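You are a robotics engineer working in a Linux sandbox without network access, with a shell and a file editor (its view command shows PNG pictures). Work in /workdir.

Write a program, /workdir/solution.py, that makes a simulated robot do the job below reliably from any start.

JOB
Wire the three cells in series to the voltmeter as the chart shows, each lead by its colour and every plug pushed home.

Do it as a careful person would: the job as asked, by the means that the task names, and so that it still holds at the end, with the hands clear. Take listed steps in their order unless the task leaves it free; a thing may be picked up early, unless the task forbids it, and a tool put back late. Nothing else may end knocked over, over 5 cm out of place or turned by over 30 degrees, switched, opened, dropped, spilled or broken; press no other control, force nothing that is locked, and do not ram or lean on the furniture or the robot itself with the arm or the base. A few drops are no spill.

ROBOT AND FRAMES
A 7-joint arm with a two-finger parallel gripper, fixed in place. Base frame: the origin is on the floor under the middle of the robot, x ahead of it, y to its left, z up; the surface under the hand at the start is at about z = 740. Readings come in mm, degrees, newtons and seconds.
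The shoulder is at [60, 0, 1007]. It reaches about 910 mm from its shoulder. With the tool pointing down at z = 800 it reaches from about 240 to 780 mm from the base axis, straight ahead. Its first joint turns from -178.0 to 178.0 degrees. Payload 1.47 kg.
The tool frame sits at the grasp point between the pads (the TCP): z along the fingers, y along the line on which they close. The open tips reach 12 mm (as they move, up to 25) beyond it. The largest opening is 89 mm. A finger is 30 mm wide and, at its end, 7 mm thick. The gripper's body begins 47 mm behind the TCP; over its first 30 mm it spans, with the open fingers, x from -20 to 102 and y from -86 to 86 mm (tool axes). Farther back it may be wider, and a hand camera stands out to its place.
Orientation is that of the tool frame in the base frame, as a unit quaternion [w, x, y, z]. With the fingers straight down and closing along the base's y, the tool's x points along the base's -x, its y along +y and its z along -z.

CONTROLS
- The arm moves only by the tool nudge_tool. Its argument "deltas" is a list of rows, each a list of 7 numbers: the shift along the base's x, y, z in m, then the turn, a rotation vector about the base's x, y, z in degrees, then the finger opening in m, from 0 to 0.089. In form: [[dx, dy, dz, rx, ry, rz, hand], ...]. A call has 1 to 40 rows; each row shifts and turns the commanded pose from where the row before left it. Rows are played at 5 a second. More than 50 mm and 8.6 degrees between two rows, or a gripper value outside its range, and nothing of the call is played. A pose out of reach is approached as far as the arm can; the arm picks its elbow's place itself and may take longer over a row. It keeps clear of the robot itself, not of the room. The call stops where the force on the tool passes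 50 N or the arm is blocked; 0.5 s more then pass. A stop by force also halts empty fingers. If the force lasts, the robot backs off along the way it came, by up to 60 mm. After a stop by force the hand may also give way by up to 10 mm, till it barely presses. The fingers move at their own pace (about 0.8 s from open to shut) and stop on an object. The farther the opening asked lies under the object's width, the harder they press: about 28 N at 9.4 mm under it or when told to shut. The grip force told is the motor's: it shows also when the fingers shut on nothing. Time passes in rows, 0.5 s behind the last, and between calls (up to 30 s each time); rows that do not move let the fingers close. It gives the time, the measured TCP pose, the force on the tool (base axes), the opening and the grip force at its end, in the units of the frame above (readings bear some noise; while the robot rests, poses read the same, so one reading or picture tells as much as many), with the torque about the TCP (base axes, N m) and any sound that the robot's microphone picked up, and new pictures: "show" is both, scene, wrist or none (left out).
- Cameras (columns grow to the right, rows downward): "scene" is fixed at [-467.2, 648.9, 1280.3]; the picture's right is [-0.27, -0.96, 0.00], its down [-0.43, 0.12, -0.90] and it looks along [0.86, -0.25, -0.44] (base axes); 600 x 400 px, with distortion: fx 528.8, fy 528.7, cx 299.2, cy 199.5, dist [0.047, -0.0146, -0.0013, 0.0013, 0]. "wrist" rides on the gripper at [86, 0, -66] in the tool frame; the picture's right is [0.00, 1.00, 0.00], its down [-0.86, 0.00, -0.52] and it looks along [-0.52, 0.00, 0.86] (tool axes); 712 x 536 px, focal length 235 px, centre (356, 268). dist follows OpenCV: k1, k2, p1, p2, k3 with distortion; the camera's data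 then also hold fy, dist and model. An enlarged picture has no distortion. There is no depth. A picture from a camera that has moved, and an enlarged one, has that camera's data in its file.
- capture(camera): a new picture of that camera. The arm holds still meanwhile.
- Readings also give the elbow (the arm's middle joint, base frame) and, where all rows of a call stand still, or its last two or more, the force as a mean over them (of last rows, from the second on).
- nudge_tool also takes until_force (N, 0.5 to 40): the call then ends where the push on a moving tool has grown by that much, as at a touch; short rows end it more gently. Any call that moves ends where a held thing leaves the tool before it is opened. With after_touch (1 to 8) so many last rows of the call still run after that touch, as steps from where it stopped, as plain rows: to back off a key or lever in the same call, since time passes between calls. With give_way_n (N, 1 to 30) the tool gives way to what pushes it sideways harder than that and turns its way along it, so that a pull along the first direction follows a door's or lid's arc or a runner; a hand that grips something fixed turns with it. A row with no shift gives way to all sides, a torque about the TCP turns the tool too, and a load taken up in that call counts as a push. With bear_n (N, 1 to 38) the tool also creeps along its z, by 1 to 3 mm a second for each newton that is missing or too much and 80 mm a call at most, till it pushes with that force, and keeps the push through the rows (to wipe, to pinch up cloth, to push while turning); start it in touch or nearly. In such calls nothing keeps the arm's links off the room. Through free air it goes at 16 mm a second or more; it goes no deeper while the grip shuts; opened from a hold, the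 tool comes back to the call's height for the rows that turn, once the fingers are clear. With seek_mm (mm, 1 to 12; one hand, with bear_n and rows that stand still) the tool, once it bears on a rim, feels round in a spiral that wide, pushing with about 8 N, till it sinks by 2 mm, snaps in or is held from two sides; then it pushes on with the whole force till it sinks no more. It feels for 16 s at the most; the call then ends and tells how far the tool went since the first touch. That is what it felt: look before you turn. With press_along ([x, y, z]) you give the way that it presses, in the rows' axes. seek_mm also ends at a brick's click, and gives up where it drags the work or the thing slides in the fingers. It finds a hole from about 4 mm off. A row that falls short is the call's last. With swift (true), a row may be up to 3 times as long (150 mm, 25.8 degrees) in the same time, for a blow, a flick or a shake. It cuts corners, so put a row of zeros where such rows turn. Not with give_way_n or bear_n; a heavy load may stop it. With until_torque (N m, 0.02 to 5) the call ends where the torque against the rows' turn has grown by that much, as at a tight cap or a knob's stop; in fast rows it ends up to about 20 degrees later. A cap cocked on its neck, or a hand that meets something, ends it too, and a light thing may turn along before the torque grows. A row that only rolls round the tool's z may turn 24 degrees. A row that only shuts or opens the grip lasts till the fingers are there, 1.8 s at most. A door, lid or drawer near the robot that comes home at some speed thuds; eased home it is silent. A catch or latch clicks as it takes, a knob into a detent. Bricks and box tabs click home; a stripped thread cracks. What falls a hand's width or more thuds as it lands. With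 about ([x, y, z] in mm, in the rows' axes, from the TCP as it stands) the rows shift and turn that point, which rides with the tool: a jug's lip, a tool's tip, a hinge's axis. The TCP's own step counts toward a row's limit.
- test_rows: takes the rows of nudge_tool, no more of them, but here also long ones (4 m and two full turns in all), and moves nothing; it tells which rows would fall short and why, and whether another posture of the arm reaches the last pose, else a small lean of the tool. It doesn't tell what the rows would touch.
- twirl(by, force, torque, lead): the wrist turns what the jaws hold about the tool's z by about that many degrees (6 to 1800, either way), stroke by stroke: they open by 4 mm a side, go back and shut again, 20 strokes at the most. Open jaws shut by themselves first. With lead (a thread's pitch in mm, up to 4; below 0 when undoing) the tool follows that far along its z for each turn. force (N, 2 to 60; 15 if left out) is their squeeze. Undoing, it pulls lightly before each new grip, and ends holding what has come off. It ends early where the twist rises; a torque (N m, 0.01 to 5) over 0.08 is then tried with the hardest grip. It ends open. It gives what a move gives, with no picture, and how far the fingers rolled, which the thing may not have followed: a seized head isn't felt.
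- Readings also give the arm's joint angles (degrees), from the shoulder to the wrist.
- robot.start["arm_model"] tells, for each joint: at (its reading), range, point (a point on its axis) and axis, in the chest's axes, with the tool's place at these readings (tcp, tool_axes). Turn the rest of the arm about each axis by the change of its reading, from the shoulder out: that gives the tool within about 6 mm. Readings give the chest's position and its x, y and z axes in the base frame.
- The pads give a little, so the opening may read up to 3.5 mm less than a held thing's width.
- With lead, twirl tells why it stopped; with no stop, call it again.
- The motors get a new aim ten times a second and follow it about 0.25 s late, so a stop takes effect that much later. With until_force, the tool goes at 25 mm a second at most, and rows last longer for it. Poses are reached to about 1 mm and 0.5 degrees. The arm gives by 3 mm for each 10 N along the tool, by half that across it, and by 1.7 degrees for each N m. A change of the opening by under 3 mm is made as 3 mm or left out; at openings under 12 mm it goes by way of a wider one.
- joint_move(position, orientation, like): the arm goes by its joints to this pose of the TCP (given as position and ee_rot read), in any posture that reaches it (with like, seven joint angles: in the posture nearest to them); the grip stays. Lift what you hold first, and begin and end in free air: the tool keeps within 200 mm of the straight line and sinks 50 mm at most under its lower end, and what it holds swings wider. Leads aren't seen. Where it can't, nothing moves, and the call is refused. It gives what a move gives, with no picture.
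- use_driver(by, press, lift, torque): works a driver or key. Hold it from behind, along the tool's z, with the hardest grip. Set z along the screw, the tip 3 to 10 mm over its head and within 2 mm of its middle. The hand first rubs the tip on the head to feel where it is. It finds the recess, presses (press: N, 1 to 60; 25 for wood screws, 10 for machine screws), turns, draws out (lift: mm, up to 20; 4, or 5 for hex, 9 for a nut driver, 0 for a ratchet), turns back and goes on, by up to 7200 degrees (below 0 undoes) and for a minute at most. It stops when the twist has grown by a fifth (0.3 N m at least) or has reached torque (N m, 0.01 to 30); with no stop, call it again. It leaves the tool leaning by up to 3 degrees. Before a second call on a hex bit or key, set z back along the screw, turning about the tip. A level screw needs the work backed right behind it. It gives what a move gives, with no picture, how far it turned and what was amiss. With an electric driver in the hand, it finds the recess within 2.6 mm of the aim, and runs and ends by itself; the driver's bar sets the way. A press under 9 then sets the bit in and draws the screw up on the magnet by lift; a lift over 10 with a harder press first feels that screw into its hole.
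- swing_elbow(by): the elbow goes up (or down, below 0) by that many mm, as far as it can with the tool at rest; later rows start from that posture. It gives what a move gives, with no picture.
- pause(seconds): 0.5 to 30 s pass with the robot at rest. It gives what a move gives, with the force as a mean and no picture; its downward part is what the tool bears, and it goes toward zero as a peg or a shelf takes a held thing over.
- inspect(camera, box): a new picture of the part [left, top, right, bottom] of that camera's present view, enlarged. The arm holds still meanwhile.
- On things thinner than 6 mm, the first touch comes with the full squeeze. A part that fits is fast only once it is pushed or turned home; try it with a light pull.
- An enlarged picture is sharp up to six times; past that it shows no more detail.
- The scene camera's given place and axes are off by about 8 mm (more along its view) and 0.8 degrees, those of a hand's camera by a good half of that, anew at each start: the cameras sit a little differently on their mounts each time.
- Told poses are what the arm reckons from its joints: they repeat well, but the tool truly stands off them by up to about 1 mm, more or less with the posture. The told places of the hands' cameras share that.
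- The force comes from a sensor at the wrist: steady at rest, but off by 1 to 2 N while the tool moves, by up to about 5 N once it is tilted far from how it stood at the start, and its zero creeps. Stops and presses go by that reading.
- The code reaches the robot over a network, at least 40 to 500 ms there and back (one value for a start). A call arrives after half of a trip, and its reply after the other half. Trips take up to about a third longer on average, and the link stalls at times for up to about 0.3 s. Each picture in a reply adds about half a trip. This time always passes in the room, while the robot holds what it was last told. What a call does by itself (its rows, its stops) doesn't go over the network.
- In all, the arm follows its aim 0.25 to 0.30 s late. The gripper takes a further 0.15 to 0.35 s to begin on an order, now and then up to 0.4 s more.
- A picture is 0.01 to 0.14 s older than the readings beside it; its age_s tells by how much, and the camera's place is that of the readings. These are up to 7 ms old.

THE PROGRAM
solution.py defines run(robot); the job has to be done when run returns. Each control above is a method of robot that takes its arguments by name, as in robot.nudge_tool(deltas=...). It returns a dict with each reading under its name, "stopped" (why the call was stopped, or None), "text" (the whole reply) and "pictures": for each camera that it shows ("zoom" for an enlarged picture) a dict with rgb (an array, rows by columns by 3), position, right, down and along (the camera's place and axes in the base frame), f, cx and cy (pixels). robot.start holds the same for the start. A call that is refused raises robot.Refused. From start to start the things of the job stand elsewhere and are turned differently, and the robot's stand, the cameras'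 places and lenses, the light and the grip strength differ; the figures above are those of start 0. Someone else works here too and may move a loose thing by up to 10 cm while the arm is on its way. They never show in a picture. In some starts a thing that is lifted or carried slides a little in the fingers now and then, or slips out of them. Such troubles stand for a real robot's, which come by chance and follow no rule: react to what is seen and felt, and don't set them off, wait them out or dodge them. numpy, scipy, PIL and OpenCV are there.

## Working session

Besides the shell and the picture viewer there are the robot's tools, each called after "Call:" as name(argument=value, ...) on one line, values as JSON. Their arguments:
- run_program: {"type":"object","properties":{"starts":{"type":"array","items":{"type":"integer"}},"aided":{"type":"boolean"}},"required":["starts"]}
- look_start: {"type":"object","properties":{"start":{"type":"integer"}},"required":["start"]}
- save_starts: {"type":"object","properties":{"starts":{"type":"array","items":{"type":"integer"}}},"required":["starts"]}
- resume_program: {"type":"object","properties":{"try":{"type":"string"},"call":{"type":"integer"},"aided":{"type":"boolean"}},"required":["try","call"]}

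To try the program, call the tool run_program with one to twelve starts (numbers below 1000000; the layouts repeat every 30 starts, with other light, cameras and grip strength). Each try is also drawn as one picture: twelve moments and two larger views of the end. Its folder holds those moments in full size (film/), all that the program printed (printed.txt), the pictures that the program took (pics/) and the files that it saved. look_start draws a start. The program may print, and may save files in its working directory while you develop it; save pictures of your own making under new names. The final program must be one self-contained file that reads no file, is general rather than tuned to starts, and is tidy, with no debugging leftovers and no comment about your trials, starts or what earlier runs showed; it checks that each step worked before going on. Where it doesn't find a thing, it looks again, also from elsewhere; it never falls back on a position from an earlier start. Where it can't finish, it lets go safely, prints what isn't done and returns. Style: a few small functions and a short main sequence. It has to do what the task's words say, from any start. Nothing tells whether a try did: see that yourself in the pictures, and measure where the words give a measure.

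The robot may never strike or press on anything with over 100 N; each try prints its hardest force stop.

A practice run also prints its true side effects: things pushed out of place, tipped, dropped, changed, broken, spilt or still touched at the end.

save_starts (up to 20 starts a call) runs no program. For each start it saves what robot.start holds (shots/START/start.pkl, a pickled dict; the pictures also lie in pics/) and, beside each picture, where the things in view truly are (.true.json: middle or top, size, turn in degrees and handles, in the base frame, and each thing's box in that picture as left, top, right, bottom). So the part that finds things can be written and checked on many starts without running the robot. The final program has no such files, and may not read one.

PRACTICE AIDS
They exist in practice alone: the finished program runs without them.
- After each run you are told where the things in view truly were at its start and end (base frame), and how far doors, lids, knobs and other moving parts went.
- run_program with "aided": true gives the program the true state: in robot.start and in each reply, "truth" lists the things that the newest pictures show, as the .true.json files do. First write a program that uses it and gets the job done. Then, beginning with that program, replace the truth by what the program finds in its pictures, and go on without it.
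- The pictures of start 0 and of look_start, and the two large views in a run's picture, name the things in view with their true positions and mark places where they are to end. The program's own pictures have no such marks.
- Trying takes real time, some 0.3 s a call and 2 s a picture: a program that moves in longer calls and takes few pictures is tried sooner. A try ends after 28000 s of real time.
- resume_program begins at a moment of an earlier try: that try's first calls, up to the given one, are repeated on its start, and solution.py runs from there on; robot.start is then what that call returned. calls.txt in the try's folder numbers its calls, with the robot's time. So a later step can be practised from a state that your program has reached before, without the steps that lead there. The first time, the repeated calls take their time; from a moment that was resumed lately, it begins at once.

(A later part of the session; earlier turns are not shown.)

```bash
cd /workdir && cat src/c_arm.py src/d_cal.py
```

```text
def shifted(pose, offset):
    return pose._replace(place=pose.place + offset)


def aloft(pose):
    """The pose high over the bench, drawn in as far as the arm needs to reach it there."""
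    level = pose.place * [1, 1, 0]
    return pose._replace(place=level * min(1, 690 / np.linalg.norm(level)) + (BENCH + HIGH) * UP)


class Arm:
    """Keeps the commanded pose. Its yaw isn't wrapped, as the wrist can't turn for ever."""

    def __init__(self, robot):
        self.robot, self.reply, self.mount = robot, robot.start, np.zeros(6)
        self.model = {key: np.array(value, float) for key, value in robot.start["arm_model"].items()}
        self.chest, self.hand = np.array(robot.start["chest position"]), robot.start["opening"]
        self.start = self.measured()
        self.take_measured(0.0)

    def measured(self):
        w, x, y, z = self.reply["ee_rot"]
        return np.array(self.reply["position"], float), Rotation.from_quat([x, y, z, w]).as_matrix()

    def take_measured(self, near_yaw):
        place, self.axes = self.measured()
        yaw = np.degrees(np.arctan2(-self.axes[0, 1], self.axes[1, 1]))
        self.pose = Pose(place, near_yaw + wrap(yaw - near_yaw), np.degrees(np.arcsin(-self.axes[2, 0])))

    def bearing(self, place):
        x, y, _ = place - self.chest - self.model["point"][0]
        return np.degrees(np.arctan2(y, x))

    def tool_at(self, joints):
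        turns = Rotation.from_rotvec(self.model["axis"] * (joints - self.model["at"])[:, None], degrees=True)
        place, axes = self.model["tcp"], self.model["tool_axes"].T
        for point, turn in zip(self.model["point"][::-1], turns.as_matrix()[::-1]):
            place, axes = point + turn @ (place - point), turn @ axes
        return self.chest + place, axes

    def posture(self, pose, side):
        """Joint angles for a pose with the wrist wound to one side (-1 or 1), and their strain (under 1 is easy)."""
        roll = 180 * side - pose.yaw + self.bearing(pose.place)
        if abs(roll) > 235:
            return None, np.inf
        wanted = tool_axes(pose.yaw, pose.tilt)

        def misfit(joints):
            place, axes = self.tool_at(joints)
            return [*(place - pose.place), *(200 * (axes - wanted).ravel()), joints[2] / 60, joints[4] / 60,
                    max(joints[3] - 145, 0) / 12, max(abs(joints[6]) - 160, 0) / 8]

        guess = [self.bearing(pose.place), 20, 0, 100, 0, 80, np.clip(roll, -160, 160)]
        fit = least_squares(misfit, guess, method="lm", max_nfev=400, ftol=1e-3)
        return fit.x, np.linalg.norm(fit.fun)

    def eased(self, pose, side):
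        """The pose turned as far as the wrist needs to stay off its stops."""
        middle = self.bearing(pose.place) + 180 * side
        return pose._replace(yaw=np.clip(pose.yaw, middle - 155, middle + 155))

    def easier_side(self, pose):
        return min((-1, 1), key=lambda side: self.posture(pose, side)[1])

    def swing(self, pose, side):
        """Goes by the joints to a pose high over the bench."""
        x, y, z, w = Rotation.from_matrix(tool_axes(pose.yaw, pose.tilt)).as_quat()
        try:
            self.reply = self.robot.joint_move(position=pose.place.tolist(), orientation=[w, x, y, z],
                                               like=self.posture(pose, side)[0].tolist())
        except self.robot.Refused:
            return False
        self.take_measured(pose.yaw)
        return np.linalg.norm(self.pose.place - pose.place) < 5

    def rows(self, poses, step):
        rows, last, axes = [], self.pose, self.axes
        for pose in poses:
            shift, yaw, tilt = (to - since for to, since in zip(pose, last))
            count = int(max(np.linalg.norm(shift) / step, np.hypot(yaw, tilt) / 7)) + 1
            for part in np.arange(1, count + 1) / count:
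                to_axes = tool_axes(last.yaw + part * yaw, last.tilt + part * tilt)
                turn = Rotation.from_matrix(to_axes @ axes.T).as_rotvec(degrees=True)
                rows.append([*(shift / count / 1000), *turn, self.hand / 1000])
                axes = to_axes
            last = pose
        return rows

    def go(self, *poses, step=35, **options):
        """Moves through the poses and tells whether it got there."""
        rows = self.rows(poses, step)
        for first in range(0, len(rows), 40):
            self.reply = self.robot.nudge_tool(deltas=rows[first:first + 40], **options)
            if self.reply["stopped"]:
                break
        (place, axes), wanted = self.measured(), tool_axes(*poses[-1][1:])
        short = np.linalg.norm(place - poses[-1].place) > 4 + 0.4 * self.force() or np.abs(axes - wanted).max() > 0.06
        dev_move(self, poses, short, options)  #DEV
        if self.reply["stopped"] or short:
            self.take_measured((self.pose.yaw + poses[-1].yaw) / 2)
            return False
        self.pose, self.axes = poses[-1], wanted
        return True

    def shift(self, offset, **options):
        return self.go(shifted(self.pose, offset), **options)

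    def rise(self, **options):
        """Goes up to where the arm may swing, straight up at first."""
        height = self.pose.place[2] - BENCH
        return height > HIGH - 10 or self.go(shifted(self.pose, max(120 - height, 0) * UP), aloft(self.pose), **options)

    def force(self):
        return np.linalg.norm(self.reply["wrist_force"])

    def grip(self, opening):
        """Drives the fingers to an opening and tells the one that they reach."""
        self.hand = opening
        self.reply = self.robot.nudge_tool(deltas=[[0, 0, 0, 0, 0, 0, opening / 1000]] * 3)
        return self.reply["opening"]

    def look(self):
        return View(self.robot.capture(camera="wrist")["pictures"]["wrist"], self.mount)

    def zoom(self, place, radius):
        """An enlarged picture of what lies within the radius of a place."""
        tcp, axes = self.measured()
        start = self.robot.start["pictures"]["wrist"]
        seen_at_start = self.start[0] + self.start[1] @ axes.T @ (place - tcp)
        view = View(start, self.mount)
        size = np.array(start["rgb"].shape[1::-1])
        half = size * np.clip(radius * view.f / ((seen_at_start - view.eye) @ view.axes[2]) / size[1], 1 / 12, 0.5)
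        middle = np.clip(view.pixels(seen_at_start), half, size - half)
        box = [int(edge) for edge in (*(middle - half), *(middle + half))]
        return View(self.robot.inspect(camera="wrist", box=box)["pictures"]["zoom"], self.mount)


def face_patch(view, image, board, name, half, scale):
    """The face round a socket as seen square on, with scale pixels to the mm."""
    steps = np.arange(-half * scale, half * scale + 1) / scale
    du, dh = np.meshgrid(steps, steps)
    return view.sample(image, board.socket(name) + du[..., None] * board.axes[0] + dh[..., None] * UP)


def best_match(patch, template, scale):
    """Offset in mm of the template's best place from the patch's middle, and how well it fits."""
    fit = cv2.matchTemplate(patch, template, cv2.TM_CCOEFF_NORMED)
    row, col = np.unravel_index(np.argmax(fit[1:-1, 1:-1]), (fit.shape[0] - 2, fit.shape[1] - 2))
    near = fit[row:row + 3, col:col + 3]
    fine = [0.5 * (a - c) / min(a - 2 * b + c, -1e-9) for a, b, c in (near[1], near[:, 1])]
    return (np.array([col, row]) + 1 + np.clip(fine, -1, 1) - (fit.shape[0] - 1) / 2) / scale, near[1, 1]


def rings(radii, values, half, scale):
    steps = np.arange(-half * scale, half * scale + 1) / scale
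    return np.interp(np.hypot(*np.meshgrid(steps, steps)), radii, values).astype(np.float32)


def see_discs(view, board):
    """Pixels of the middles of the socket discs that are in plain view."""
    value, found = view.balanced().max(2), {}
    template = rings([2, 3, 11.3, 12.7], [0.3, 1, 1, 0], 14, 2)
    for name in list(SOCKETS)[:-1]:
        if view.shows(board.socket(name) + np.outer([-30, 30], board.axes[0])):
            (du, dh), fit = best_match(face_patch(view, value, board, name, 30, 2), template, 2)
            if fit > 0.88:
                found[name] = view.pixels(board.socket(name) + du * board.axes[0] + dh * UP)
    return found


def see_fingers(arm):
    """The point between the fingertips, a picture of it and the pixel column at which it shows."""
    tcp, axes = arm.measured()
    middle = tcp + 24 * axes[:, 2]
    view = arm.zoom(middle, 38)
    x, y = np.arange(-8.0, 9), np.arange(-32, 32, 0.1)
    points = middle + x[:, None, None] * axes[:, 0] + y[:, None] * axes[:, 1]
    dark = (view.sample(view.balanced().max(2), points) < 0.4).mean(0)
    slope = np.gradient(gaussian_filter1d(dark, 4))
    pairs = (slope - slope[:, None]) * (abs(y - y[:, None] - arm.hand) < 5)
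    left, right = y[list(np.unravel_index(np.argmax(pairs), pairs.shape))]
    dev("gap", pairs.max(), right - left, (left + right) / 2)  #DEV
    if pairs.max() < 0.08:
        return []
    return [(middle, view.picture, view.pixels(middle + (left + right) / 2 * axes[:, 1])[0])]


def calibrate(views, fingers, board):
    """Fits the board's pose and the camera's mount to the discs in several views and to the fingertips."""
    sights = [(view.picture, see_discs(view, board)) for view in views]

    def misfit(x):
        errors = [x[3:6] / 1.5, x[6:] / 10]
        for picture, discs in sights:
            view = View(picture, x[3:])
            for name, pixel in discs.items():
                place = Board(*x[:3]).socket(name)
                errors.append((view.pixels(place) - pixel) * np.linalg.norm(place - view.eye) / view.f)
        for place, picture, column in fingers:
            view = View(picture, x[3:])
            errors.append(np.repeat(view.pixels(place)[0] - column, 50) * np.linalg.norm(place - view.eye) / view.f)
        return np.concatenate(errors)

    fit = least_squares(misfit, [*board.origin[:2], board.yaw, *np.zeros(6)], loss="soft_l1", f_scale=1.5)
    dev("cal", fit.x, [len(d) for _, d in sights], fit.fun[6:].std())  #DEV
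    return Board(*fit.x[:3]), fit.x[3:], sum(len(discs) for _, discs in sights)


def find_board(arm):
    """Spots the board, then measures it and the camera's mount from nearby."""
    board = spot_board(View(arm.robot.start["pictures"]["wrist"]))
    for bearing in (45, 75, 15, 105, -15):
        if board is not None:
            arm.swing(board.pose(245, -130, HIGH, -20, 0), -1)
            arm.grip(OPEN)
            views = [arm.look()]
            board = spot_board(views[0])
        if board is not None:
            arm.go(board.pose(245, -240, 110, -20, 0))
            fingers = see_fingers(arm)
            for pose in (board.pose(40, -150, 110, -25, 30), board.pose(170, -130, 100, -35, 10),
                         board.pose(400, -170, 190, -45, 5), board.pose(330, -120, 90, -40, 30)):
                arm.go(pose)
                views.append(arm.look())
            for _ in range(2):
                board, arm.mount, count = calibrate([View(view.picture, arm.mount) for view in views], fingers, board)
            if count >= 10:
                return board
        arm.rise()
        arm.swing(Pose(arm.chest + 420 * heading(bearing) + 100 * UP, bearing - 25, 0), -1)
        board = spot_board(arm.look())
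    return None
```

```bash
cd /workdir && cat src/e_plug.py src/f_survey.py
```

```text
# A plug along its own axis, from its middle: relief -27.5 to -17.5, body to 9.5, pin to 27.5.
TIP, SHOULDER_AT, BACK, TAIL = 27.5, 9.5, -17.5, -27.5
BODY = np.array([(x, y, z) for x in (BACK + 2, SHOULDER_AT - 2) for y in (-5, 5) for z in (-5, 5)])
HUES = {"red": (-20, 12), "yellow": (36, 65), "blue": (205, 250)}


class Plug:
    def __init__(self, colour, middle, yaw, roll=0.0):
        self.colour, self.middle, self.yaw, self.roll = colour, np.array(middle), yaw, roll
        self.axes = Rotation.from_euler("ZX", [yaw, roll], degrees=True).as_matrix().T
        self.fit, self.sight, self.socket = 0.0, None, None

    def world(self, points):
        return self.middle + np.asarray(points, float) @ self.axes


def colour_map(rgb, colour, dark=0.6):
    """How much each pixel looks like a lead of that colour, from 0 to 1; black begins under the value dark."""
    hue, saturation, value = cv2.split(cv2.cvtColor(cv2.GaussianBlur(rgb, (0, 0), 0.6), cv2.COLOR_RGB2HSV))
    if colour == "black":
        return np.clip((dark - value) / 0.2, 0, 1) * np.clip((0.16 - saturation * value) / 0.06, 0, 1)
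    low, high = HUES[colour]
    return np.clip((saturation - 0.15) / 0.4, 0, 1) * ((hue - low) % 360 < high - low) * np.clip(value / 0.15, 0, 1)


def outline(view, plug, count=48):
    """Pixels round the silhouette of the plug's body, their outward normals and the pixels per mm."""
    scale = view.f / ((plug.middle - view.eye) @ view.axes[2])
    corners = view.pixels(plug.world(BODY))
    turn = np.linspace(0, 2 * np.pi, 24, endpoint=False)
    rounded = corners[:, None] + 2 * scale * np.stack([np.cos(turn), np.sin(turn)], 1)
    hull = rounded.reshape(-1, 2)[cv2.convexHull(rounded.reshape(-1, 2).astype(np.float32), returnPoints=False)[:, 0]]
    sides = np.roll(hull, -1, 0) - hull
    ends = np.cumsum(np.linalg.norm(sides, axis=1))
    along = np.linspace(0, ends[-1], count, endpoint=False)
    i = np.searchsorted(ends, along, side="right")
    sides = sides[i] / np.linalg.norm(sides[i], axis=1, keepdims=True)
    return np.roll(hull, -1, 0)[i] - sides * (ends[i] - along)[:, None], sides[:, ::-1] * [1, -1], scale


def values(image, pixels):
    return cv2.remap(image, np.clip(pixels, -1e4, 1e4).reshape(1, -1, 2).astype(np.float32), None,
                     cv2.INTER_LINEAR).reshape(pixels.shape[:-1])


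def likeness(view, shade, plug):
    """How well a colour map shows the plug: body filled, edge clear, relief at the tail and none at the pin."""
    edge, normal, scale = outline(view, plug)
    steps = np.array([0.5, 1.5, 3.0])[:, None, None] * scale * normal
    body = values(shade, edge - steps).mean() - values(shade, edge + steps).mean()
    tail = values(shade, view.pixels(plug.world([(x, 0, 0) for x in (-24, -27, -30, -34)]))).mean()
    pin = values(shade, view.pixels(plug.world([(x, 0, 0) for x in (22, 25, 29, 32)]))).mean()
    return 0.8 * body + 0.2 * (tail - pin)


def fit_lying(sight, colour, place, roll):
    """The best pose of a plug that lies on the bench, on a face or on an edge, with its body near the place."""
    view, shade = sight.view, sight.shades[colour]

    def plug(x):
        return Plug(colour, np.array([x[0], x[1], BENCH + 7 / heading(roll)[0]]) + 4 * heading(x[2]), x[2], roll)

    def refine(x):
        return minimize(lambda x: -likeness(view, shade, plug(x)), x, method="Nelder-Mead",
                        options={"initial_simplex": x + np.vstack([np.zeros(3), np.diag([2, 2, 8])]),
                                 "xatol": 0.15, "fatol": 1e-3})

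    yaw = max(range(0, 360, 15), key=lambda yaw: likeness(view, shade, plug([*place[:2], yaw])))
    best = min((refine(np.array([*place[:2], yaw + flip])) for flip in (0, 180)), key=lambda r: r.fun)
    found = plug(best.x)
    found.fit, found.sight = -best.fun, sight
    return found


# Boxes on the bench as (u, v, h) ranges: base plate, meter, cell stands and jars.
SOLIDS = [((-51, 546), (-3, 200), (0, 8)), ((402, 522), (0, 100), (0, 158))] \
    + [((u - 25, u + 79), (0, 100), (0, 76)) for u in (0, 140, 280)] \
    + [((u - 12, u + 79), (12, 90), (0, 180)) for u in (0, 140, 280)]
BENCH_EDGE, BENCH_ENDS = -274, (-375, 810)

Scene = namedtuple("Scene", "loose seated sights")


def solids(seated):
    return np.array(SOLIDS + [((SOCKETS[s] - 8, SOCKETS[s] + 8), (-38, 0), (38, 54)) for s in seated], float)


class Sight:
    """What a view shows on the bench: a map for each colour, without the fingers, the apparatus and the floor."""

    def __init__(self, view, board, seated, dark=0.7):
        rgb = view.balanced()
        pixels = np.stack(np.meshgrid(np.arange(1, rgb.shape[1], 3), np.arange(1, rgb.shape[0], 3)), -1)
        across, down = np.moveaxis((pixels - view.centre) / view.f, -1, 0)
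        eye, rays = board.local(view.eye), view.rays(pixels) @ board.axes.T
        free = (down < 0.075) | ((abs(across) > 0.2 + 0.9 * down) & (down < 0.7))
        free &= eye[1] - rays[..., 1] * eye[2] / rays[..., 2] > BENCH_EDGE
        for box in solids(seated) + [-2, 2]:
            ends = (box - eye[:, None]) / rays[..., None]
            free &= np.maximum(ends.min(-1).max(-1), 0) > ends.max(-1).min(-1)
        free = cv2.resize(free.astype(np.float32), rgb.shape[1::-1])
        around = np.ones((int(15 * view.f / eye[2]) * 2 + 1,) * 2)
        light = np.maximum(cv2.morphologyEx(cv2.blur(rgb.max(2), (3, 3)), cv2.MORPH_CLOSE, around), 0.2)
        self.view, self.shades = view, {colour: colour_map(rgb, colour) * free for colour in SHORT}
        self.shades["black"] = colour_map(rgb / light[..., None], "black", dark) * free

    def shade(self, colour, points):
        return values(self.shades[colour], self.view.pixels(points))

    def others(self, colour, points):
        return np.max([self.shade(other, points) for other in CHART if other != colour], 0)

    def plugs(self, colour, grid, rolls=(0,)):
        """The plugs of a colour that lie on a 1 mm grid of places."""
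        mask = self.view.sample(self.shades[colour], grid) > 0.45
        depth = cv2.GaussianBlur(cv2.distanceTransform(mask.astype(np.uint8), cv2.DIST_L2, 5), (0, 0), 3)
        depth[cv2.dilate((depth > 15).astype(np.uint8), np.ones((61, 61))) > 0] = 0
        found = []
        for _ in range(6):
            peak = np.unravel_index(np.argmax(depth), depth.shape)
            if depth[peak] < 2.8:
                break
            depth[np.linalg.norm(grid - grid[peak], axis=2) < 17] = 0
            found.append(max((fit_lying(self, colour, grid[peak], roll) for roll in rolls), key=lambda plug: plug.fit))
        return [plug for plug in found if plug.fit > 0.45]


def look_from(arm, board, u, v=-96, turn=180, tilt=0):
    """Goes high over the bench; turned round, the camera stands straight above the row of sockets."""
    arm.rise()
    return arm.swing(board.pose(u, v, HIGH + 15, turn, tilt), 1 if turn or u > 200 else -1)


def loose_plugs(board, found, seated):
    """The best of the plugs found, each with its socket: left goes to left, so that no lead is crossed."""
    loose = []
    for colour, ends in CHART.items():
        sockets, best = [name for name in ends if name not in seated], []
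        for plug in sorted(found, key=lambda plug: -plug.fit):
            if plug.colour == colour and all(np.linalg.norm(other.middle - plug.middle) > 19 for other in best):
                best.append(plug)
        best = sorted(best[:len(sockets)], key=lambda plug: board.local(plug.middle)[0])
        if len(best) == 1:
            sockets.sort(key=lambda name: np.linalg.norm(board.socket(name) - best[0].middle))
        for plug, name in zip(best, sockets):
            plug.socket = name
            loose.append(plug)
    return loose


def survey(arm, board, seated, sure):
    """Looks over the bench from both ends, and from more places till each loose plug fits better than sure."""
    ends = sorted([(0,), (510,)], key=lambda end: abs(end[0] - board.local(arm.pose.place)[0]))
    found, sights = [], []
    for station in (*ends, (600, -60, 180, -20), (250,), (-100, -60, 180, -20), (400, -96, 0), (100, -96, 0)):
        look_from(arm, board, *station)
        sights.append(Sight(arm.look(), board, seated))
        grid = board.grid(np.clip([station[0] - 300, station[0] + 300], *BENCH_ENDS), (BENCH_EDGE, 170), 7)
        found += [plug for colour in CHART for plug in sights[-1].plugs(colour, grid)]
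        loose = loose_plugs(board, found, seated)
        if len(sights) > 1 and sum(plug.fit > sure for plug in loose) + len(seated) == len(SOCKETS):
            break
    dev_survey(board, loose, found, sights)  #DEV
    return Scene(loose, seated, sights)


def see_gaps(arm, board):
    """For each socket with a plug of the right colour in it: how much farther that stands out than the others."""
    lengths, names = {}, list(SOCKETS)
    across, out = np.meshgrid(np.arange(-12, 12, 0.25), np.arange(12, 55, 0.25))
    for pair in zip(names[::2], names[1::2]):
        middle = np.mean([SOCKETS[name] for name in pair])
        look_from(arm, board, middle, -105)
        view = arm.zoom(board.world([middle, -25, 50]), 45)
        for colour, name in [(colour, name) for colour in CHART for name in CHART[colour] if name in pair]:
            points = board.world(np.stack([SOCKETS[name] + across, -out, np.full(out.shape, 52)], -1))
            width = 0.25 * (view.sample(colour_map(view.balanced(), colour), points) > 0.5).sum(1)
            body = np.cumsum(np.clip(width - 11, -2, 2))
            dev("GAP", name, out[np.argmax(body), 0] - 27, body.max(), width[20], width[-1])  #DEV
            if body.max() > 50 and width[-1] < 11:
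                lengths[name] = out[np.argmax(body), 0]
    usual = np.clip(np.median([SHOULDER_AT - BACK, *lengths.values()]), 25, 29)
    return {name: length - usual for name, length in lengths.items()}
```

```bash
cd /workdir && cat src/g_plan.py
```

```text
# Points on the outside of the hand in the tool frame, from slices given as (least x, most x, half width, z).
HAND = np.array([(x, y, z) for low, high, half, z in [
    (-15, 15, 20, 26), (-15, 15, 24, 8), (-15, 15, 30, -8), (-15, 15, 37, -22), (-18, 18, 54, -40),
    (-20, 110, 54, -64), (-38, 110, 54, -80), (-60, 110, 54, -92), (-60, 110, 54, -135)]
    for x in np.linspace(low, high, 7) for y in np.linspace(-half, half, 9)])
HELD = np.array([17.0, 0, -23.5])  # a held plug's middle from the tool: ahead, left, up
HANG = 355.0  # height of the tool at which a short lead hangs free
DANGLE = 48.0  # how far behind the tool it then hangs
# The way (v, h, tilt) that sets its hanging plug down and tips it over with the pin toward the board.
LANDING = ((-50, 350, 35), (-54, 328, 35), (-128, 292, 25), (-183, 235, 15), (-200, 170, 5))

Grip = namedtuple("Grip", "plug pose cord cost")
Task = namedtuple("Task", "cost grip side seats")  # a plug that isn't seated is laid in a better place


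def clearance(board, seated, pose):
    """Least distance between the hand and the apparatus on the way down to a pose."""
    points = board.local(pose.place + HAND @ tool_axes(pose.yaw, pose.tilt).T)
    points = (points + np.arange(0, 70, 12)[:, None, None] * UP).reshape(-1, 1, 3)
    boxes = solids(seated)
    return np.maximum(boxes[..., 0] - points, points - boxes[..., 1]).max(2).min()


def clutter(sight, colour, pose):
    """How much of other leads lies where the fingertips come down; a cord right across counts about 1."""
    ahead, left = np.meshgrid(np.arange(-14, 28, 2), np.arange(-24, 25, 2))
    points = pose.place + ahead[..., None] * heading(pose.yaw) + left[..., None] * heading(pose.yaw + 90)
    points[..., 2] = BENCH + 3
    return sight.others(colour, points).sum() / 40


def holding(board, middle, yaw):
    """The tool's pose that holds a plug with this middle and yaw."""
    return Pose(middle - HELD[0] * heading(yaw) - HELD[2] * UP, board.yaw + wrap(yaw - board.yaw), TILT)


def shelter(board, place, sockets):
    """How much the cords from these sockets hang over a place: 1 within the loop of a short lead."""
    u, v, _ = board.local(place)
    spans = [(SOCKETS[name], SOCKETS[name], 0.4) for name in sockets]
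    spans += [(SOCKETS[a], SOCKETS[b], 1) for a, b in map(CHART.get, SHORT) if {a, b} <= sockets]
    across = max((most * np.clip(2 + min(u - left, right - u) / 20, 0, 1) for left, right, most in spans), default=0)
    return across * np.clip((v + 170) / 35, 0, 1)


def body_grip(board, seated, plug):
    pose = holding(board, plug.middle, plug.yaw)
    room = clearance(board, seated, pose)
    covered = plug.sight.others(plug.colour, plug.world(list(product(range(-20, 9, 2), (-3, 0, 3), [8])))).mean()
    cost = clutter(plug.sight, plug.colour, pose) + 25 * covered + 4 * max(0.7 - plug.fit, 0) + max(16 - room, 0)
    return Grip(plug, pose, 0, cost + 8 * shelter(board, plug.middle, seated) ** 2 if room > 3 else np.inf)


def cord_grips(board, seated, plug):
    """Grips along the cord behind a plug, by which the plug can be drawn out."""
    point, yaw, grips = plug.world([TAIL, 0, -5]), plug.yaw, []
    turns = np.arange(-36, 37, 3)
    for length in range(8, 170, 8):
        rays = np.array([point - np.arange(4, 22, 2)[:, None] * heading(yaw + turn) for turn in turns])
        seen = plug.sight.shade(plug.colour, rays).mean(1) - abs(turns) / 250
        if seen.max() < 0.1 and length > 60:
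            break
        yaw += turns[np.argmax(seen)]
        point = point - 8 * heading(yaw)
        turn = (yaw - board.yaw + 90) % 180 - 90
        pose = Pose(point - 2 * heading(board.yaw + turn) + 25.5 * UP, board.yaw + turn, 4.0)
        if length >= 24 and clearance(board, seated, pose) > 12 and board.local(point)[1] > BENCH_EDGE + 25:
            cost = 2 * clutter(plug.sight, plug.colour, pose) + 8 * shelter(board, point, seated) ** 2 + length / 150
            grips.append(Grip(plug, pose, length - TAIL, cost))
    return sorted(grips, key=lambda grip: grip.cost)[:4]


def strain_cost(arm, pose, side):
    strain = arm.posture(pose, side)[1]
    return strain ** 2 if strain < 1.5 else np.inf


def waiting(colour, seated):
    """The pairs of sockets that are still to be wired before this lead."""
    return [set(CHART[other]) for other in list(CHART)[:list(CHART).index(colour)] if set(CHART[other]) - seated]


def in_the_way(board, colour, place, seated):
    """How much a plug of that colour at the place would hinder the leads that come before it, from 0 to 1."""
    return shelter(board, place + 100 * board.axes[1], set().union(*waiting(colour, seated)))


def home(board, socket):
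    return holding(board, board.socket(socket) - SHOULDER_AT * board.axes[1], board.yaw)


def hangs(grip, seated):
    """Whether the grip can lift a whole lead off the bench."""
    return grip.plug.colour in SHORT and not grip.cord and seated.isdisjoint(CHART[grip.plug.colour])


def hanging(arm, board, side, u, v, h, tilt, turn=0.0):
    """The tool's pose at a height from which a held lead hangs over a place."""
    pose = arm.eased(board.pose(u, v, h, turn, tilt), side)
    return shifted(pose, DANGLE * heading(pose.yaw))


def tasks_for(arm, board, plug, scene, tried):
    """The ways to get on with a plug. Leads go in turn, but one that lies where an earlier one will hang goes first."""
    def taking(grip, side):
        again = sum(np.linalg.norm(old.pose.place - grip.pose.place) < 20 for old in tried)
        return grip.cost + 2.5 * again + strain_cost(arm, grip.pose, side)

    seated = scene.seated
    grip = body_grip(board, seated, plug)
    whole = hangs(grip, seated)
    ends = [end for end in scene.loose if end is plug or (whole and end.colour == plug.colour)]
    blocks = any(in_the_way(board, plug.colour, end.middle, seated) > 0.3 for end in ends)
    blocks &= sum(old.plug.colour == plug.colour for old in tried) < 3
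    rank = -6 if blocks else 12 * len(waiting(plug.colour, seated))
    take = {side: taking(grip, side) for side in (-1, 1)}
    by_cord = cord_grips(board, seated, plug) if min(take.values()) > 2 else []
    for side in (-1, 1):
        bring = 0 if whole else min(strain_cost(arm, home(board, plug.socket), side), 2)
        yield Task(rank + take[side] + bring, grip, side, bring < 2 and not (whole and blocks))
        yield from (Task(rank + 5 + taking(other, side), other, side, False) for other in by_cord)


def choose(arm, board, scene, tried):
    """The best next task, or None."""
    tasks = [task for plug in scene.loose for task in tasks_for(arm, board, plug, scene, tried)]
    dev_tasks(board, tasks)  #DEV
    return min((task for task in tasks if np.isfinite(task.cost)), key=lambda task: task.cost, default=None)


def spot_cost(board, colour, middle, yaw, scene):
    """What speaks against laying a plug there: it should be easy to take again and in no other lead's way."""
    pose = holding(board, middle, yaw)
    cost = max(20 - clearance(board, scene.seated, pose), 0) + max(clutter(sight, colour, pose) for sight in scene.sights)
    cost += 6 * shelter(board, middle, scene.seated) + 6 * in_the_way(board, colour, middle, scene.seated)
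    others = [(np.linalg.norm(other.middle - middle), other.colour) for other in scene.loose if other.colour != colour]
    return cost + sum(np.interp(distance, (40, 130 if other in SHORT else 70), (5, 0)) for distance, other in others)


def parking(arm, board, plug, scene):
    """For a short lead that is in the way: the u for its other plug and the pose that lays the held one."""
    def park(u):
        middles = board.world([(u, -85, 7), (u + width, -90, 7)])
        pose = holding(board, middles[1], board.yaw)
        side = arm.easier_side(pose)
        cost = sum(spot_cost(board, plug.colour, middle, board.yaw, scene) for middle in middles)
        cost += sum(min(strain_cost(arm, p, side), 20) for p in (pose, hanging(arm, board, side, u, *LANDING[0])))
        return cost + np.linalg.norm(pose.place - arm.pose.place) / 800, u, pose

    width = 90 if plug.socket == CHART[plug.colour][1] else -90
    return min(map(park, range(-260 - width // 2, 760 - width // 2, 20)), key=lambda spot: spot[0])[1:]


def free_spot(arm, board, grip, side, scene):
    """The tool's pose that lays the held plug, or draws it by its cord, to where it is easy to take again."""
    def lay(u, v):
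        middle = board.world([u, v, 7])
        if grip.cord:
            pose = grip.pose._replace(place=board.world([u, v - 50, 29]))
            away = (plug.middle - pose.place) * [1, 1, 0]
            middle = plug.middle - away * max(1 - grip.cord / np.linalg.norm(away), 0)
            yaw = np.degrees(np.arctan2(away[1], away[0]))
        else:
            yaw = arm.bearing(middle) + 8 * side
            pose = holding(board, middle, yaw)
        cost = spot_cost(board, plug.colour, middle, yaw, scene) + min(strain_cost(arm, pose, side), 20)
        cost += 3 * (np.linalg.norm(plug.middle - middle) < 30)
        cost += np.linalg.norm(pose.place - arm.pose.place) / 400 + abs(u - SOCKETS[plug.socket]) / 600
        for name in scene.seated & set(CHART[plug.colour]) if plug.colour in SHORT else []:
            cost += max(np.linalg.norm(pose.place - board.socket(name)) + 0.7 * grip.cord - 215, 0)
            cost += 3 * ((u - SOCKETS[name]) * (SOCKETS[plug.socket] - SOCKETS[name]) < 0)
        return cost, pose

    plug = grip.plug
    return min((lay(u, v) for u in range(-160, 750, 20) for v in (-90, -140, -190)), key=lambda spot: spot[0])[1]
```

```bash
cd /workdir && cat src/h_work.py src/z_dev.py
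```

```text
HOVER = 60.0
SNAG = 7.0  # pull in N at which a carried lead counts as caught
LEVEL = tool_axes(0, TILT)  # turns the tool's frame into that of a held plug: ahead, left, up


def set_back(board, pose, v):
    """The pose moved away from the board as far as v, if it is nearer."""
    return shifted(pose, min(v - board.local(pose.place)[1], 0) * board.axes[1])


def holds_plug(arm):
    return arm.hand == 0 and 11 < arm.reply["opening"] < 21.5


def come_over(arm, board, pose, side):
    """Comes down to hover over a pose; the wrist is wound to its last degrees only down there."""
    hover = shifted(pose, HOVER * UP)
    easy = arm.eased(set_back(board, hover, -70), side)
    return arm.swing(aloft(easy), side) and arm.go(easy, hover, step=25)


def aim_at(arm, board, plug, seated):
    """Looks closely at the plug under the hovering hand; gives the pose that takes it, or None."""
    for _ in range(3):
        sight, (u, v, _) = Sight(arm.zoom(plug.middle, 45), board, seated, 0.5), board.local(plug.middle)
        near = sight.plugs(plug.colour, board.grid((u - 35, u + 35), (v - 35, v + 35), 7), (0, 45))
        if not near:
            return None
        seen = max(near, key=lambda other: other.fit - np.linalg.norm(other.middle - plug.middle) / 100)
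        dev_hover(plug, seen)  #DEV
        pose = holding(board, seen.middle, seen.yaw)
        if seen.fit < 0.55 or abs(pose.yaw - arm.pose.yaw) > 40 or clearance(board, seated, pose) < 1:
            return None
        if np.linalg.norm(seen.middle - plug.middle) < 8 and abs(wrap(seen.yaw - plug.yaw)) < 12:
            return shifted(pose, 2.5 * UP * (clutter(sight, plug.colour, pose) > 0.3))
        arm.go(shifted(pose, HOVER * UP))
        plug = seen
    return None


def close_on(arm, pose):
    """Comes down to the pose and shuts the fingers, unless they meet something on the way."""
    if arm.go(shifted(pose, 30 * UP), step=15, until_force=5):
        arm.go(pose, step=4, until_force=3)
    if np.linalg.norm(arm.pose.place - pose.place) < 5:
        arm.grip(0)
    dev("grip", arm.reply["opening"], arm.reply["wrist_force"], arm.measured()[0] - pose.place)  #DEV


def take(arm, board, task, seated):
    """Takes hold of the plug or its cord."""
    grip = task.grip
    if not come_over(arm, board, grip.pose, task.side):
        return False
    pose = grip.pose if grip.cord else aim_at(arm, board, grip.plug, seated)
    if pose is not None:
        close_on(arm, pose)
    return arm.reply["opening"] < 6 if grip.cord else holds_plug(arm)


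def carry(arm, *poses):
    """Brings what is held through the poses; stops where the lead is caught or leaves the fingers."""
    return arm.go(*poses, step=12, until_force=SNAG)


def spread(arm, board, u, side):
    """Lifts the held short lead till it hangs free of all others and lands its other plug in front of u."""
    since = board.local(arm.pose.place - DANGLE * heading(arm.pose.yaw))[0], arm.pose.yaw - board.yaw
    way = [(along, -130, HANG, TILT, turn) for along, turn in np.linspace(since, (u, 0), 10)]
    way += [(u, *step) for step in LANDING]
    dev("SPREAD", u, side)  #DEV
    if "truth" in arm.reply: return dev_spread(arm, board, [shifted(arm.pose, HOVER * UP), *(hanging(arm, board, side, *step) for step in way)])  #DEV
    return carry(arm, shifted(arm.pose, HOVER * UP), *(hanging(arm, board, side, *step) for step in way))


def lay_down(arm, board, pose):
    """Puts what is held down at the pose and tells whether it got there."""
    dev("LAY", board.local(pose.place), pose.yaw - board.yaw)  #DEV
    if not carry(arm, shifted(pose, np.clip(arm.pose.place[2] - pose.place[2], 15, HOVER) * UP)):
        return False
    arm.go(shifted(pose, 10 * UP), pose, step=8, until_force=4)
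    return True


def let_go(arm):
    """Opens the fingers, near the bench if they hold a plug, and lifts them clear of the cords."""
    if holds_plug(arm) and arm.pose.place[2] > BENCH + 40:
        arm.shift((BENCH + 31 - arm.pose.place[2]) * UP, step=8, until_force=3)
    if arm.hand != OPEN:
        arm.grip(OPEN)
    for pull in (SNAG, 15, 30):
        if arm.rise(step=12, until_force=pull):
            break
        arm.shift(-30 * UP, step=8, until_force=4)
        arm.grip(OPEN + 14)
        arm.grip(OPEN)


def find_pin(sample, edge):
    """The side offset and top of the pin's round end where it shows over the body's edge, and how well it fits."""
    turn = np.radians(np.arange(0, 181, 10))
    normals = np.vstack([np.stack([np.cos(turn), np.sin(turn)], 1), [(1, 0), (-1, 0)] * 2])
    rim = 1.9 * normals - [0, 1.9] - np.outer([0] * len(turn) + [0.4, 0.4, 0.8, 0.8], [0, 1])
    tops = np.array(list(product(np.arange(-3, 3.1, 0.1), edge + np.arange(1, 6, 0.1))))
    inside, outside = (sample(tops[:, None] + rim + way * normals) for way in (-0.25, 0.25))
    step = np.minimum(np.abs(inside - outside).max(2) / outside.mean(2), 0.15) / 0.15
    shown = tops[:, None, 1] + rim[:, 1] > edge + 0.4
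    fit = (step * shown).sum(1) / (shown.sum(1) + 4)
    return *tops[np.argmax(fit)], fit.max()


def see_held(arm, colour, reach):
    """The tip in the tool frame and the pitch of the held plug, which stands out by reach; None if it sits badly."""
    tcp, axes = arm.measured()
    frame, tip = LEVEL @ axes.T, HELD + [TIP + reach, 0, 0]
    view = arm.zoom(tcp + (HELD + [8, 0, 0]) @ frame, 30)
    origin, rgb = tcp + tip @ frame, view.balanced()
    across_view = np.array([frame[1], np.cross(origin - view.eye, frame[1]) / np.linalg.norm(origin - view.eye)])
    grid = np.stack(np.meshgrid(np.arange(-5, 5.1, 0.2), np.arange(-14, 14, 0.1)), -1)
    filled = np.cumsum(view.sample(colour_map(rgb, colour), origin + grid @ across_view) - 0.5, 0)
    row = int(np.percentile(filled.argmax(0), 35))
    edge = grid[row, 0, 1]
    aside, top, fit = find_pin(lambda places: view.sample(rgb, origin + places @ across_view), edge)
    ahead, _, up = frame @ across_view[1]
    pitch = 3.6 * (top - edge - 3.3) - np.degrees(np.arcsin(ahead)) + 23.5 + 0.45 * top
    if arm.reply["opening"] > 17:
        aside, top, fit, pitch = 0, edge + 3.4, 1, 0
    dev_held(arm, view, colour, edge, top - edge, filled[row].mean(), reach, aside, fit, pitch)  #DEV
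    if filled[row].mean() < 8 or fit < 0.45 or not -11 < pitch < 7:
        return None
    return (tip + [0, aside, (top - 1.3) / up]) @ LEVEL, min(pitch, 4) if abs(pitch) > 2.5 else 0


def see_hole(arm, board, name):
    """The socket's hole as the camera sees it from just before it, or None."""
    view = arm.zoom(board.socket(name), 25)
    pale = view.picture["rgb"].min(2).astype(np.float32)
    template = rings([2.2, 2.6, 3.1, 3.5], [0, 1, 1, 0.45], 4, 8)
    (du, dh), fit = best_match(face_patch(view, pale, board, name, 10, 8), template, 8)
    dev("hole", name, du, dh, fit)  #DEV
    return board.socket(name) + du * board.axes[0] + dh * UP if fit > 0.45 else None


def push_home(arm, board):
    """Pushes the held plug in, harder if need be, and tells whether it snapped home."""
    for force in (22, 32):
        arm.shift(30 * board.axes[1], step=2, until_force=force)
        dev("push", force, board.local(arm.measured()[0]), arm.reply["wrist_force"] @ board.axes.T, "snap" in arm.reply["text"])  #DEV
        if "snap" in arm.reply["text"]:
            return True
    return False


def seat(arm, board, plug):
    """Pushes the held plug home in its socket and lets go of it; else keeps it in front of the socket."""
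    inward, reach = board.axes[1], 0.0

    def to_go(hole):
        tcp, axes = arm.measured()
        return hole - tcp - axes @ tip

    for higher in (0, 0, 2, -2):
        there = carry(arm, board.pose(SOCKETS[plug.socket], -135, 92, 0, -5))
        held = there and holds_plug(arm) and see_held(arm, plug.colour, reach)
        if not held:
            return False
        tip, tilt = held[0], TILT - held[1]
        ready = Pose(board.socket(plug.socket) - 18 * inward - tool_axes(board.yaw, tilt) @ tip, board.yaw, tilt)
        if not carry(arm, ready):
            return False
        hole = see_hole(arm, board, plug.socket)
        if hole is None:
            continue
        arm.shift(to_go(hole) - 6 * inward + higher * UP, step=5, until_force=5)
        dev("aim", to_go(hole) @ board.axes.T)  #DEV
        arm.shift((to_go(hole) @ inward + 12) * inward, step=2, until_force=7)
        depth = -to_go(hole) @ inward
        dev("poke", to_go(hole) @ board.axes.T, arm.reply["wrist_force"] @ board.axes.T)  #DEV
        if depth > 4.5 and holds_plug(arm) and ("snap" in arm.reply["text"] or push_home(arm, board)):
            arm.grip(OPEN)
            return True
        if depth < 4.5:
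            reach = np.clip(reach - depth + 0.6, -6, 10)
        arm.shift((to_go(hole) @ inward - 12) * inward, step=4)
    return False


def mend(arm, board, socket, gap, pull_out):
    """Takes a plug that stands out of its socket and pushes it home, or pulls it out and lays it down."""
    inward = board.axes[1]
    pose = shifted(home(board, socket), -gap * inward)
    if come_over(arm, board, pose, arm.easier_side(pose)):
        close_on(arm, pose)
    if holds_plug(arm) and pull_out and arm.shift(-40 * inward, step=3, until_force=30):
        lay_down(arm, board, holding(board, board.world([SOCKETS[socket], -100, 7]), board.yaw))
    elif holds_plug(arm):
        arm.shift((gap + 15) * inward, step=2, until_force=26)
        dev("again", socket, board.local(arm.measured()[0]), "snap" in arm.reply["text"])  #DEV
        arm.grip(OPEN)
    let_go(arm)


def bring(arm, board, task, scene):
    """Seats the plug that was just taken or else lays it down again. Tells whether it is seated."""
    plug, side, spot = task.grip.plug, task.side, None
    if hangs(task.grip, scene.seated):
        u = sum(SOCKETS[name] for name in CHART[plug.colour] if name != plug.socket)
        if not task.seats:
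            u, spot = parking(arm, board, plug, scene)
        side = arm.easier_side(spot or home(board, plug.socket))
        arm.pose = origin = arm.pose._replace(yaw=arm.pose.yaw + 180 * (side - task.side))
        free = spread(arm, board, u, side)
    else:
        origin, lifted = arm.pose, shifted(arm.pose, (15 if task.grip.cord else HOVER) * UP)
        free = carry(arm, lifted, set_back(board, lifted, -75))
    if free and task.seats and seat(arm, board, plug):
        return True
    if task.grip.cord or holds_plug(arm):
        if arm.reply["stopped"] or not lay_down(arm, board, spot or free_spot(arm, board, task.grip, side, scene)):
            lay_down(arm, board, origin)
    return False


def work(arm, board, seated, tried):
    """Seats one more plug, or lays one where it is easier to seat. Tells whether there was anything to try."""
    for sure in (0.55, 1):
        scene = survey(arm, board, seated, sure)
        task = choose(arm, board, scene, tried)
        dev_task(board, task)  #DEV
        if task:
            tried.append(task.grip)
            if take(arm, board, task, seated) and bring(arm, board, task, scene):
                seated.add(task.grip.plug.socket)
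            let_go(arm)
            return True
    return False


def wire(arm, board):
    """Seats the plugs, looks each one over and mends what is amiss. Gives the sockets that aren't done."""
    seated, tried, pressed = set(), [], set()
    for passes_left in (4, 3, 2, 1, 0):
        while len(seated) < len(SOCKETS) and len(tried) < 30 and work(arm, board, seated, tried):
            pass
        gaps = see_gaps(arm, board)
        print("rounds", len(tried), *(f"{gap:.1f}" for gap in gaps.values()))  #DEV
        seated, amiss = set(gaps), [name for name in SOCKETS if gaps.get(name, np.inf) > 1.5]
        if not amiss or not passes_left:
            return amiss
        for name in seated.intersection(amiss):
            pull_out = name in pressed and passes_left > 2 and len(tried) < 25
            mend(arm, board, name, gaps[name], pull_out)
            pressed.add(name)


def run(robot):
    robot = dev_robot(robot)  #DEV
    arm = Arm(robot)
    try:
        board = find_board(arm)
        if board is None:
            print("Not done: the cells and the meter weren't found, so no lead is plugged in.")
            return
        amiss = wire(arm, board)
        print("Not done: no plug is home in " + ", ".join(amiss) + "." if amiss else "All eight plugs are home.")
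    except robot.Refused as refusal:
        print("Not done: the wiring broke off unchecked, as a move was refused:", refusal)
        let_go(arm)


import pickle as _pickle
np.set_printoptions(precision=1, suppress=True, linewidth=200)
_D = {"truth": [], "n": 0, "t": 0, "held": [], "log": open("log.txt", "w")}


def _f(x):
    if isinstance(x, (float, np.floating)):
        return f"{x:.2f}"
    return str(x)


def dev(*words):
    print(f"{_D['n']:3d} {_D['t']:5.0f}s", *map(_f, words), file=_D["log"], flush=True)


def extra(reply):
    skip = ("time", "position", "ee_rot", "wrist_force", "torque", "opening", "grasp_force", "joint angles", "elbow",
            "chest position", "chest axes", "joints allow a turn about the tool's z of", "truth")
    return [l[:200] for l in reply["text"].split("\n") if l.split(":")[0] not in skip]


class dev_robot:
    def __init__(self, robot):
        self._r, self.start, self.Refused = robot, robot.start, robot.Refused

    def __getattr__(self, name):
        def call(**k):
            try:
                r = getattr(self._r, name)(**k)
            except self._r.Refused as e:
                dev("REFUSED", name, str(e)[:300])
                raise
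            _D["n"] += 1
            _D["t"] = r.get("time", _D["t"])
            if r.get("pictures") and "truth" in r:
                _D["truth"] = r["truth"]
            if name == "joint_move":
                dev("  swing like", np.round(k["like"]).astype(int), "got", np.round(r["joint angles"]).astype(int), r["stopped"] or "")
            if "heard" in r["text"]:
                dev("  HEARD", [l for l in r["text"].split("\n") if "heard" in l])
            return r
        return call


def dev_move(arm, poses, short, options):
    r = arm.reply
    if r["stopped"] or short or "DEVALL" in globals():
        dev("  move", "SHORT" if short and not r["stopped"] else "", (r["stopped"] or "")[:90], "left", poses[-1].place - r["position"], "F", r["wrist_force"], "J", np.round(r["joint angles"]).astype(int), "o", r["opening"], extra(r) if short and not r["stopped"] else "")


def true_plug(colour, place):
    T = [t for t in _D["truth"] if t["name"] == colour + " banana plug"]
    return min(T, key=lambda t: np.linalg.norm(t["centre"] - place), default=None)


def _err(p):
    t = true_plug(p.colour, p.middle)
    if t is None:
        return ""
    e = (p.middle - t["centre"]) @ p.axes.T
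    return f"<{e[0]:.1f},{e[1]:.1f},{e[2]:.0f},{wrap(p.yaw - t['yaw'] - 90):.0f}>"


def dev_survey(board, loose, found, sights):
    dev("SURVEY", len(sights), len(found), *[f"{p.colour[:3]}({board.local(p.middle)[0]:.0f},{board.local(p.middle)[1]:.0f},{wrap(p.yaw - board.yaw):.0f}) {p.fit:.2f}" for p in sorted(loose, key=lambda p: p.colour)])


def dev_task(board, task):
    if task:
        dev("TASK", task.grip.plug.colour, board.local(task.grip.plug.middle)[:2].round(), "cord" if task.grip.cord else "", "side", task.side, "->", task.grip.plug.socket, "seat" if task.seats else "lay", "cost", task.cost, "grip", task.grip.cost)


def dev_hover(plug, seen):
    dev("hover", seen.fit, "roll", seen.roll, (seen.middle - plug.middle) @ plug.axes.T, wrap(seen.yaw - plug.yaw), _err(seen), "clutter", clutter(seen.sight, seen.colour, Pose(seen.world([-17, 0, 0]), seen.yaw, 0)))


def _in_hand(arm, colour):
    tcp, axes = arm.measured()
    t = true_plug(colour, tcp + 25 * axes[:, 2])
    if t is None:
        return None, None
    return tool_axes(0, TILT) @ axes.T @ (t["centre"] - tcp) - HELD, t


def dev_held(arm, view, colour, edge, pin, fill, reach, aside, fit, pitch):
    off, t = _in_hand(arm, colour)
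    dev("held", colour, f"edge {edge:.1f} pin {pin:.1f} fill {fill:.0f} fit {fit:.2f} p {pitch:.1f} reach {reach:.1f} y {aside:.1f} z {(edge+pin-1.3)/0.917:.1f} true", off, t and (t["yaw"], t["tilt"]), "o", arm.reply["opening"], "J", np.round(arm.reply["joint angles"]).astype(int))
    _D["held"].append((_D["n"], colour, view.picture, arm.mount, arm.measured(), t))
    _pickle.dump(_D["held"], open("held.pkl", "wb"))


def dev_tasks(board, tasks):
    best = {}
    for t in sorted(tasks, key=lambda t: t.cost):
        best.setdefault((t.grip.plug.socket, "k" if t.grip.cord else "s" if t.seats else "l"), t)
    dev("opts", *[f"{k[0]}:{k[1]}{'+' if t.side > 0 else '-'}{t.cost:.1f}" for k, t in best.items()])


def dev_spread(arm, board, poses):
    if not carry(arm, *poses[:-4]):
        return False
    arm.look()
    dev("HANG", board.local(arm.measured()[0]).round(), [(t["name"][:3], board.local(t["centre"]).round()) for t in _D["truth"] if "plug" in t["name"] and t["centre"][2] > 765 and board.local(t["centre"])[1] < -15], np.round(arm.reply["joint angles"]).astype(int))
    return carry(arm, *poses[-4:])
```

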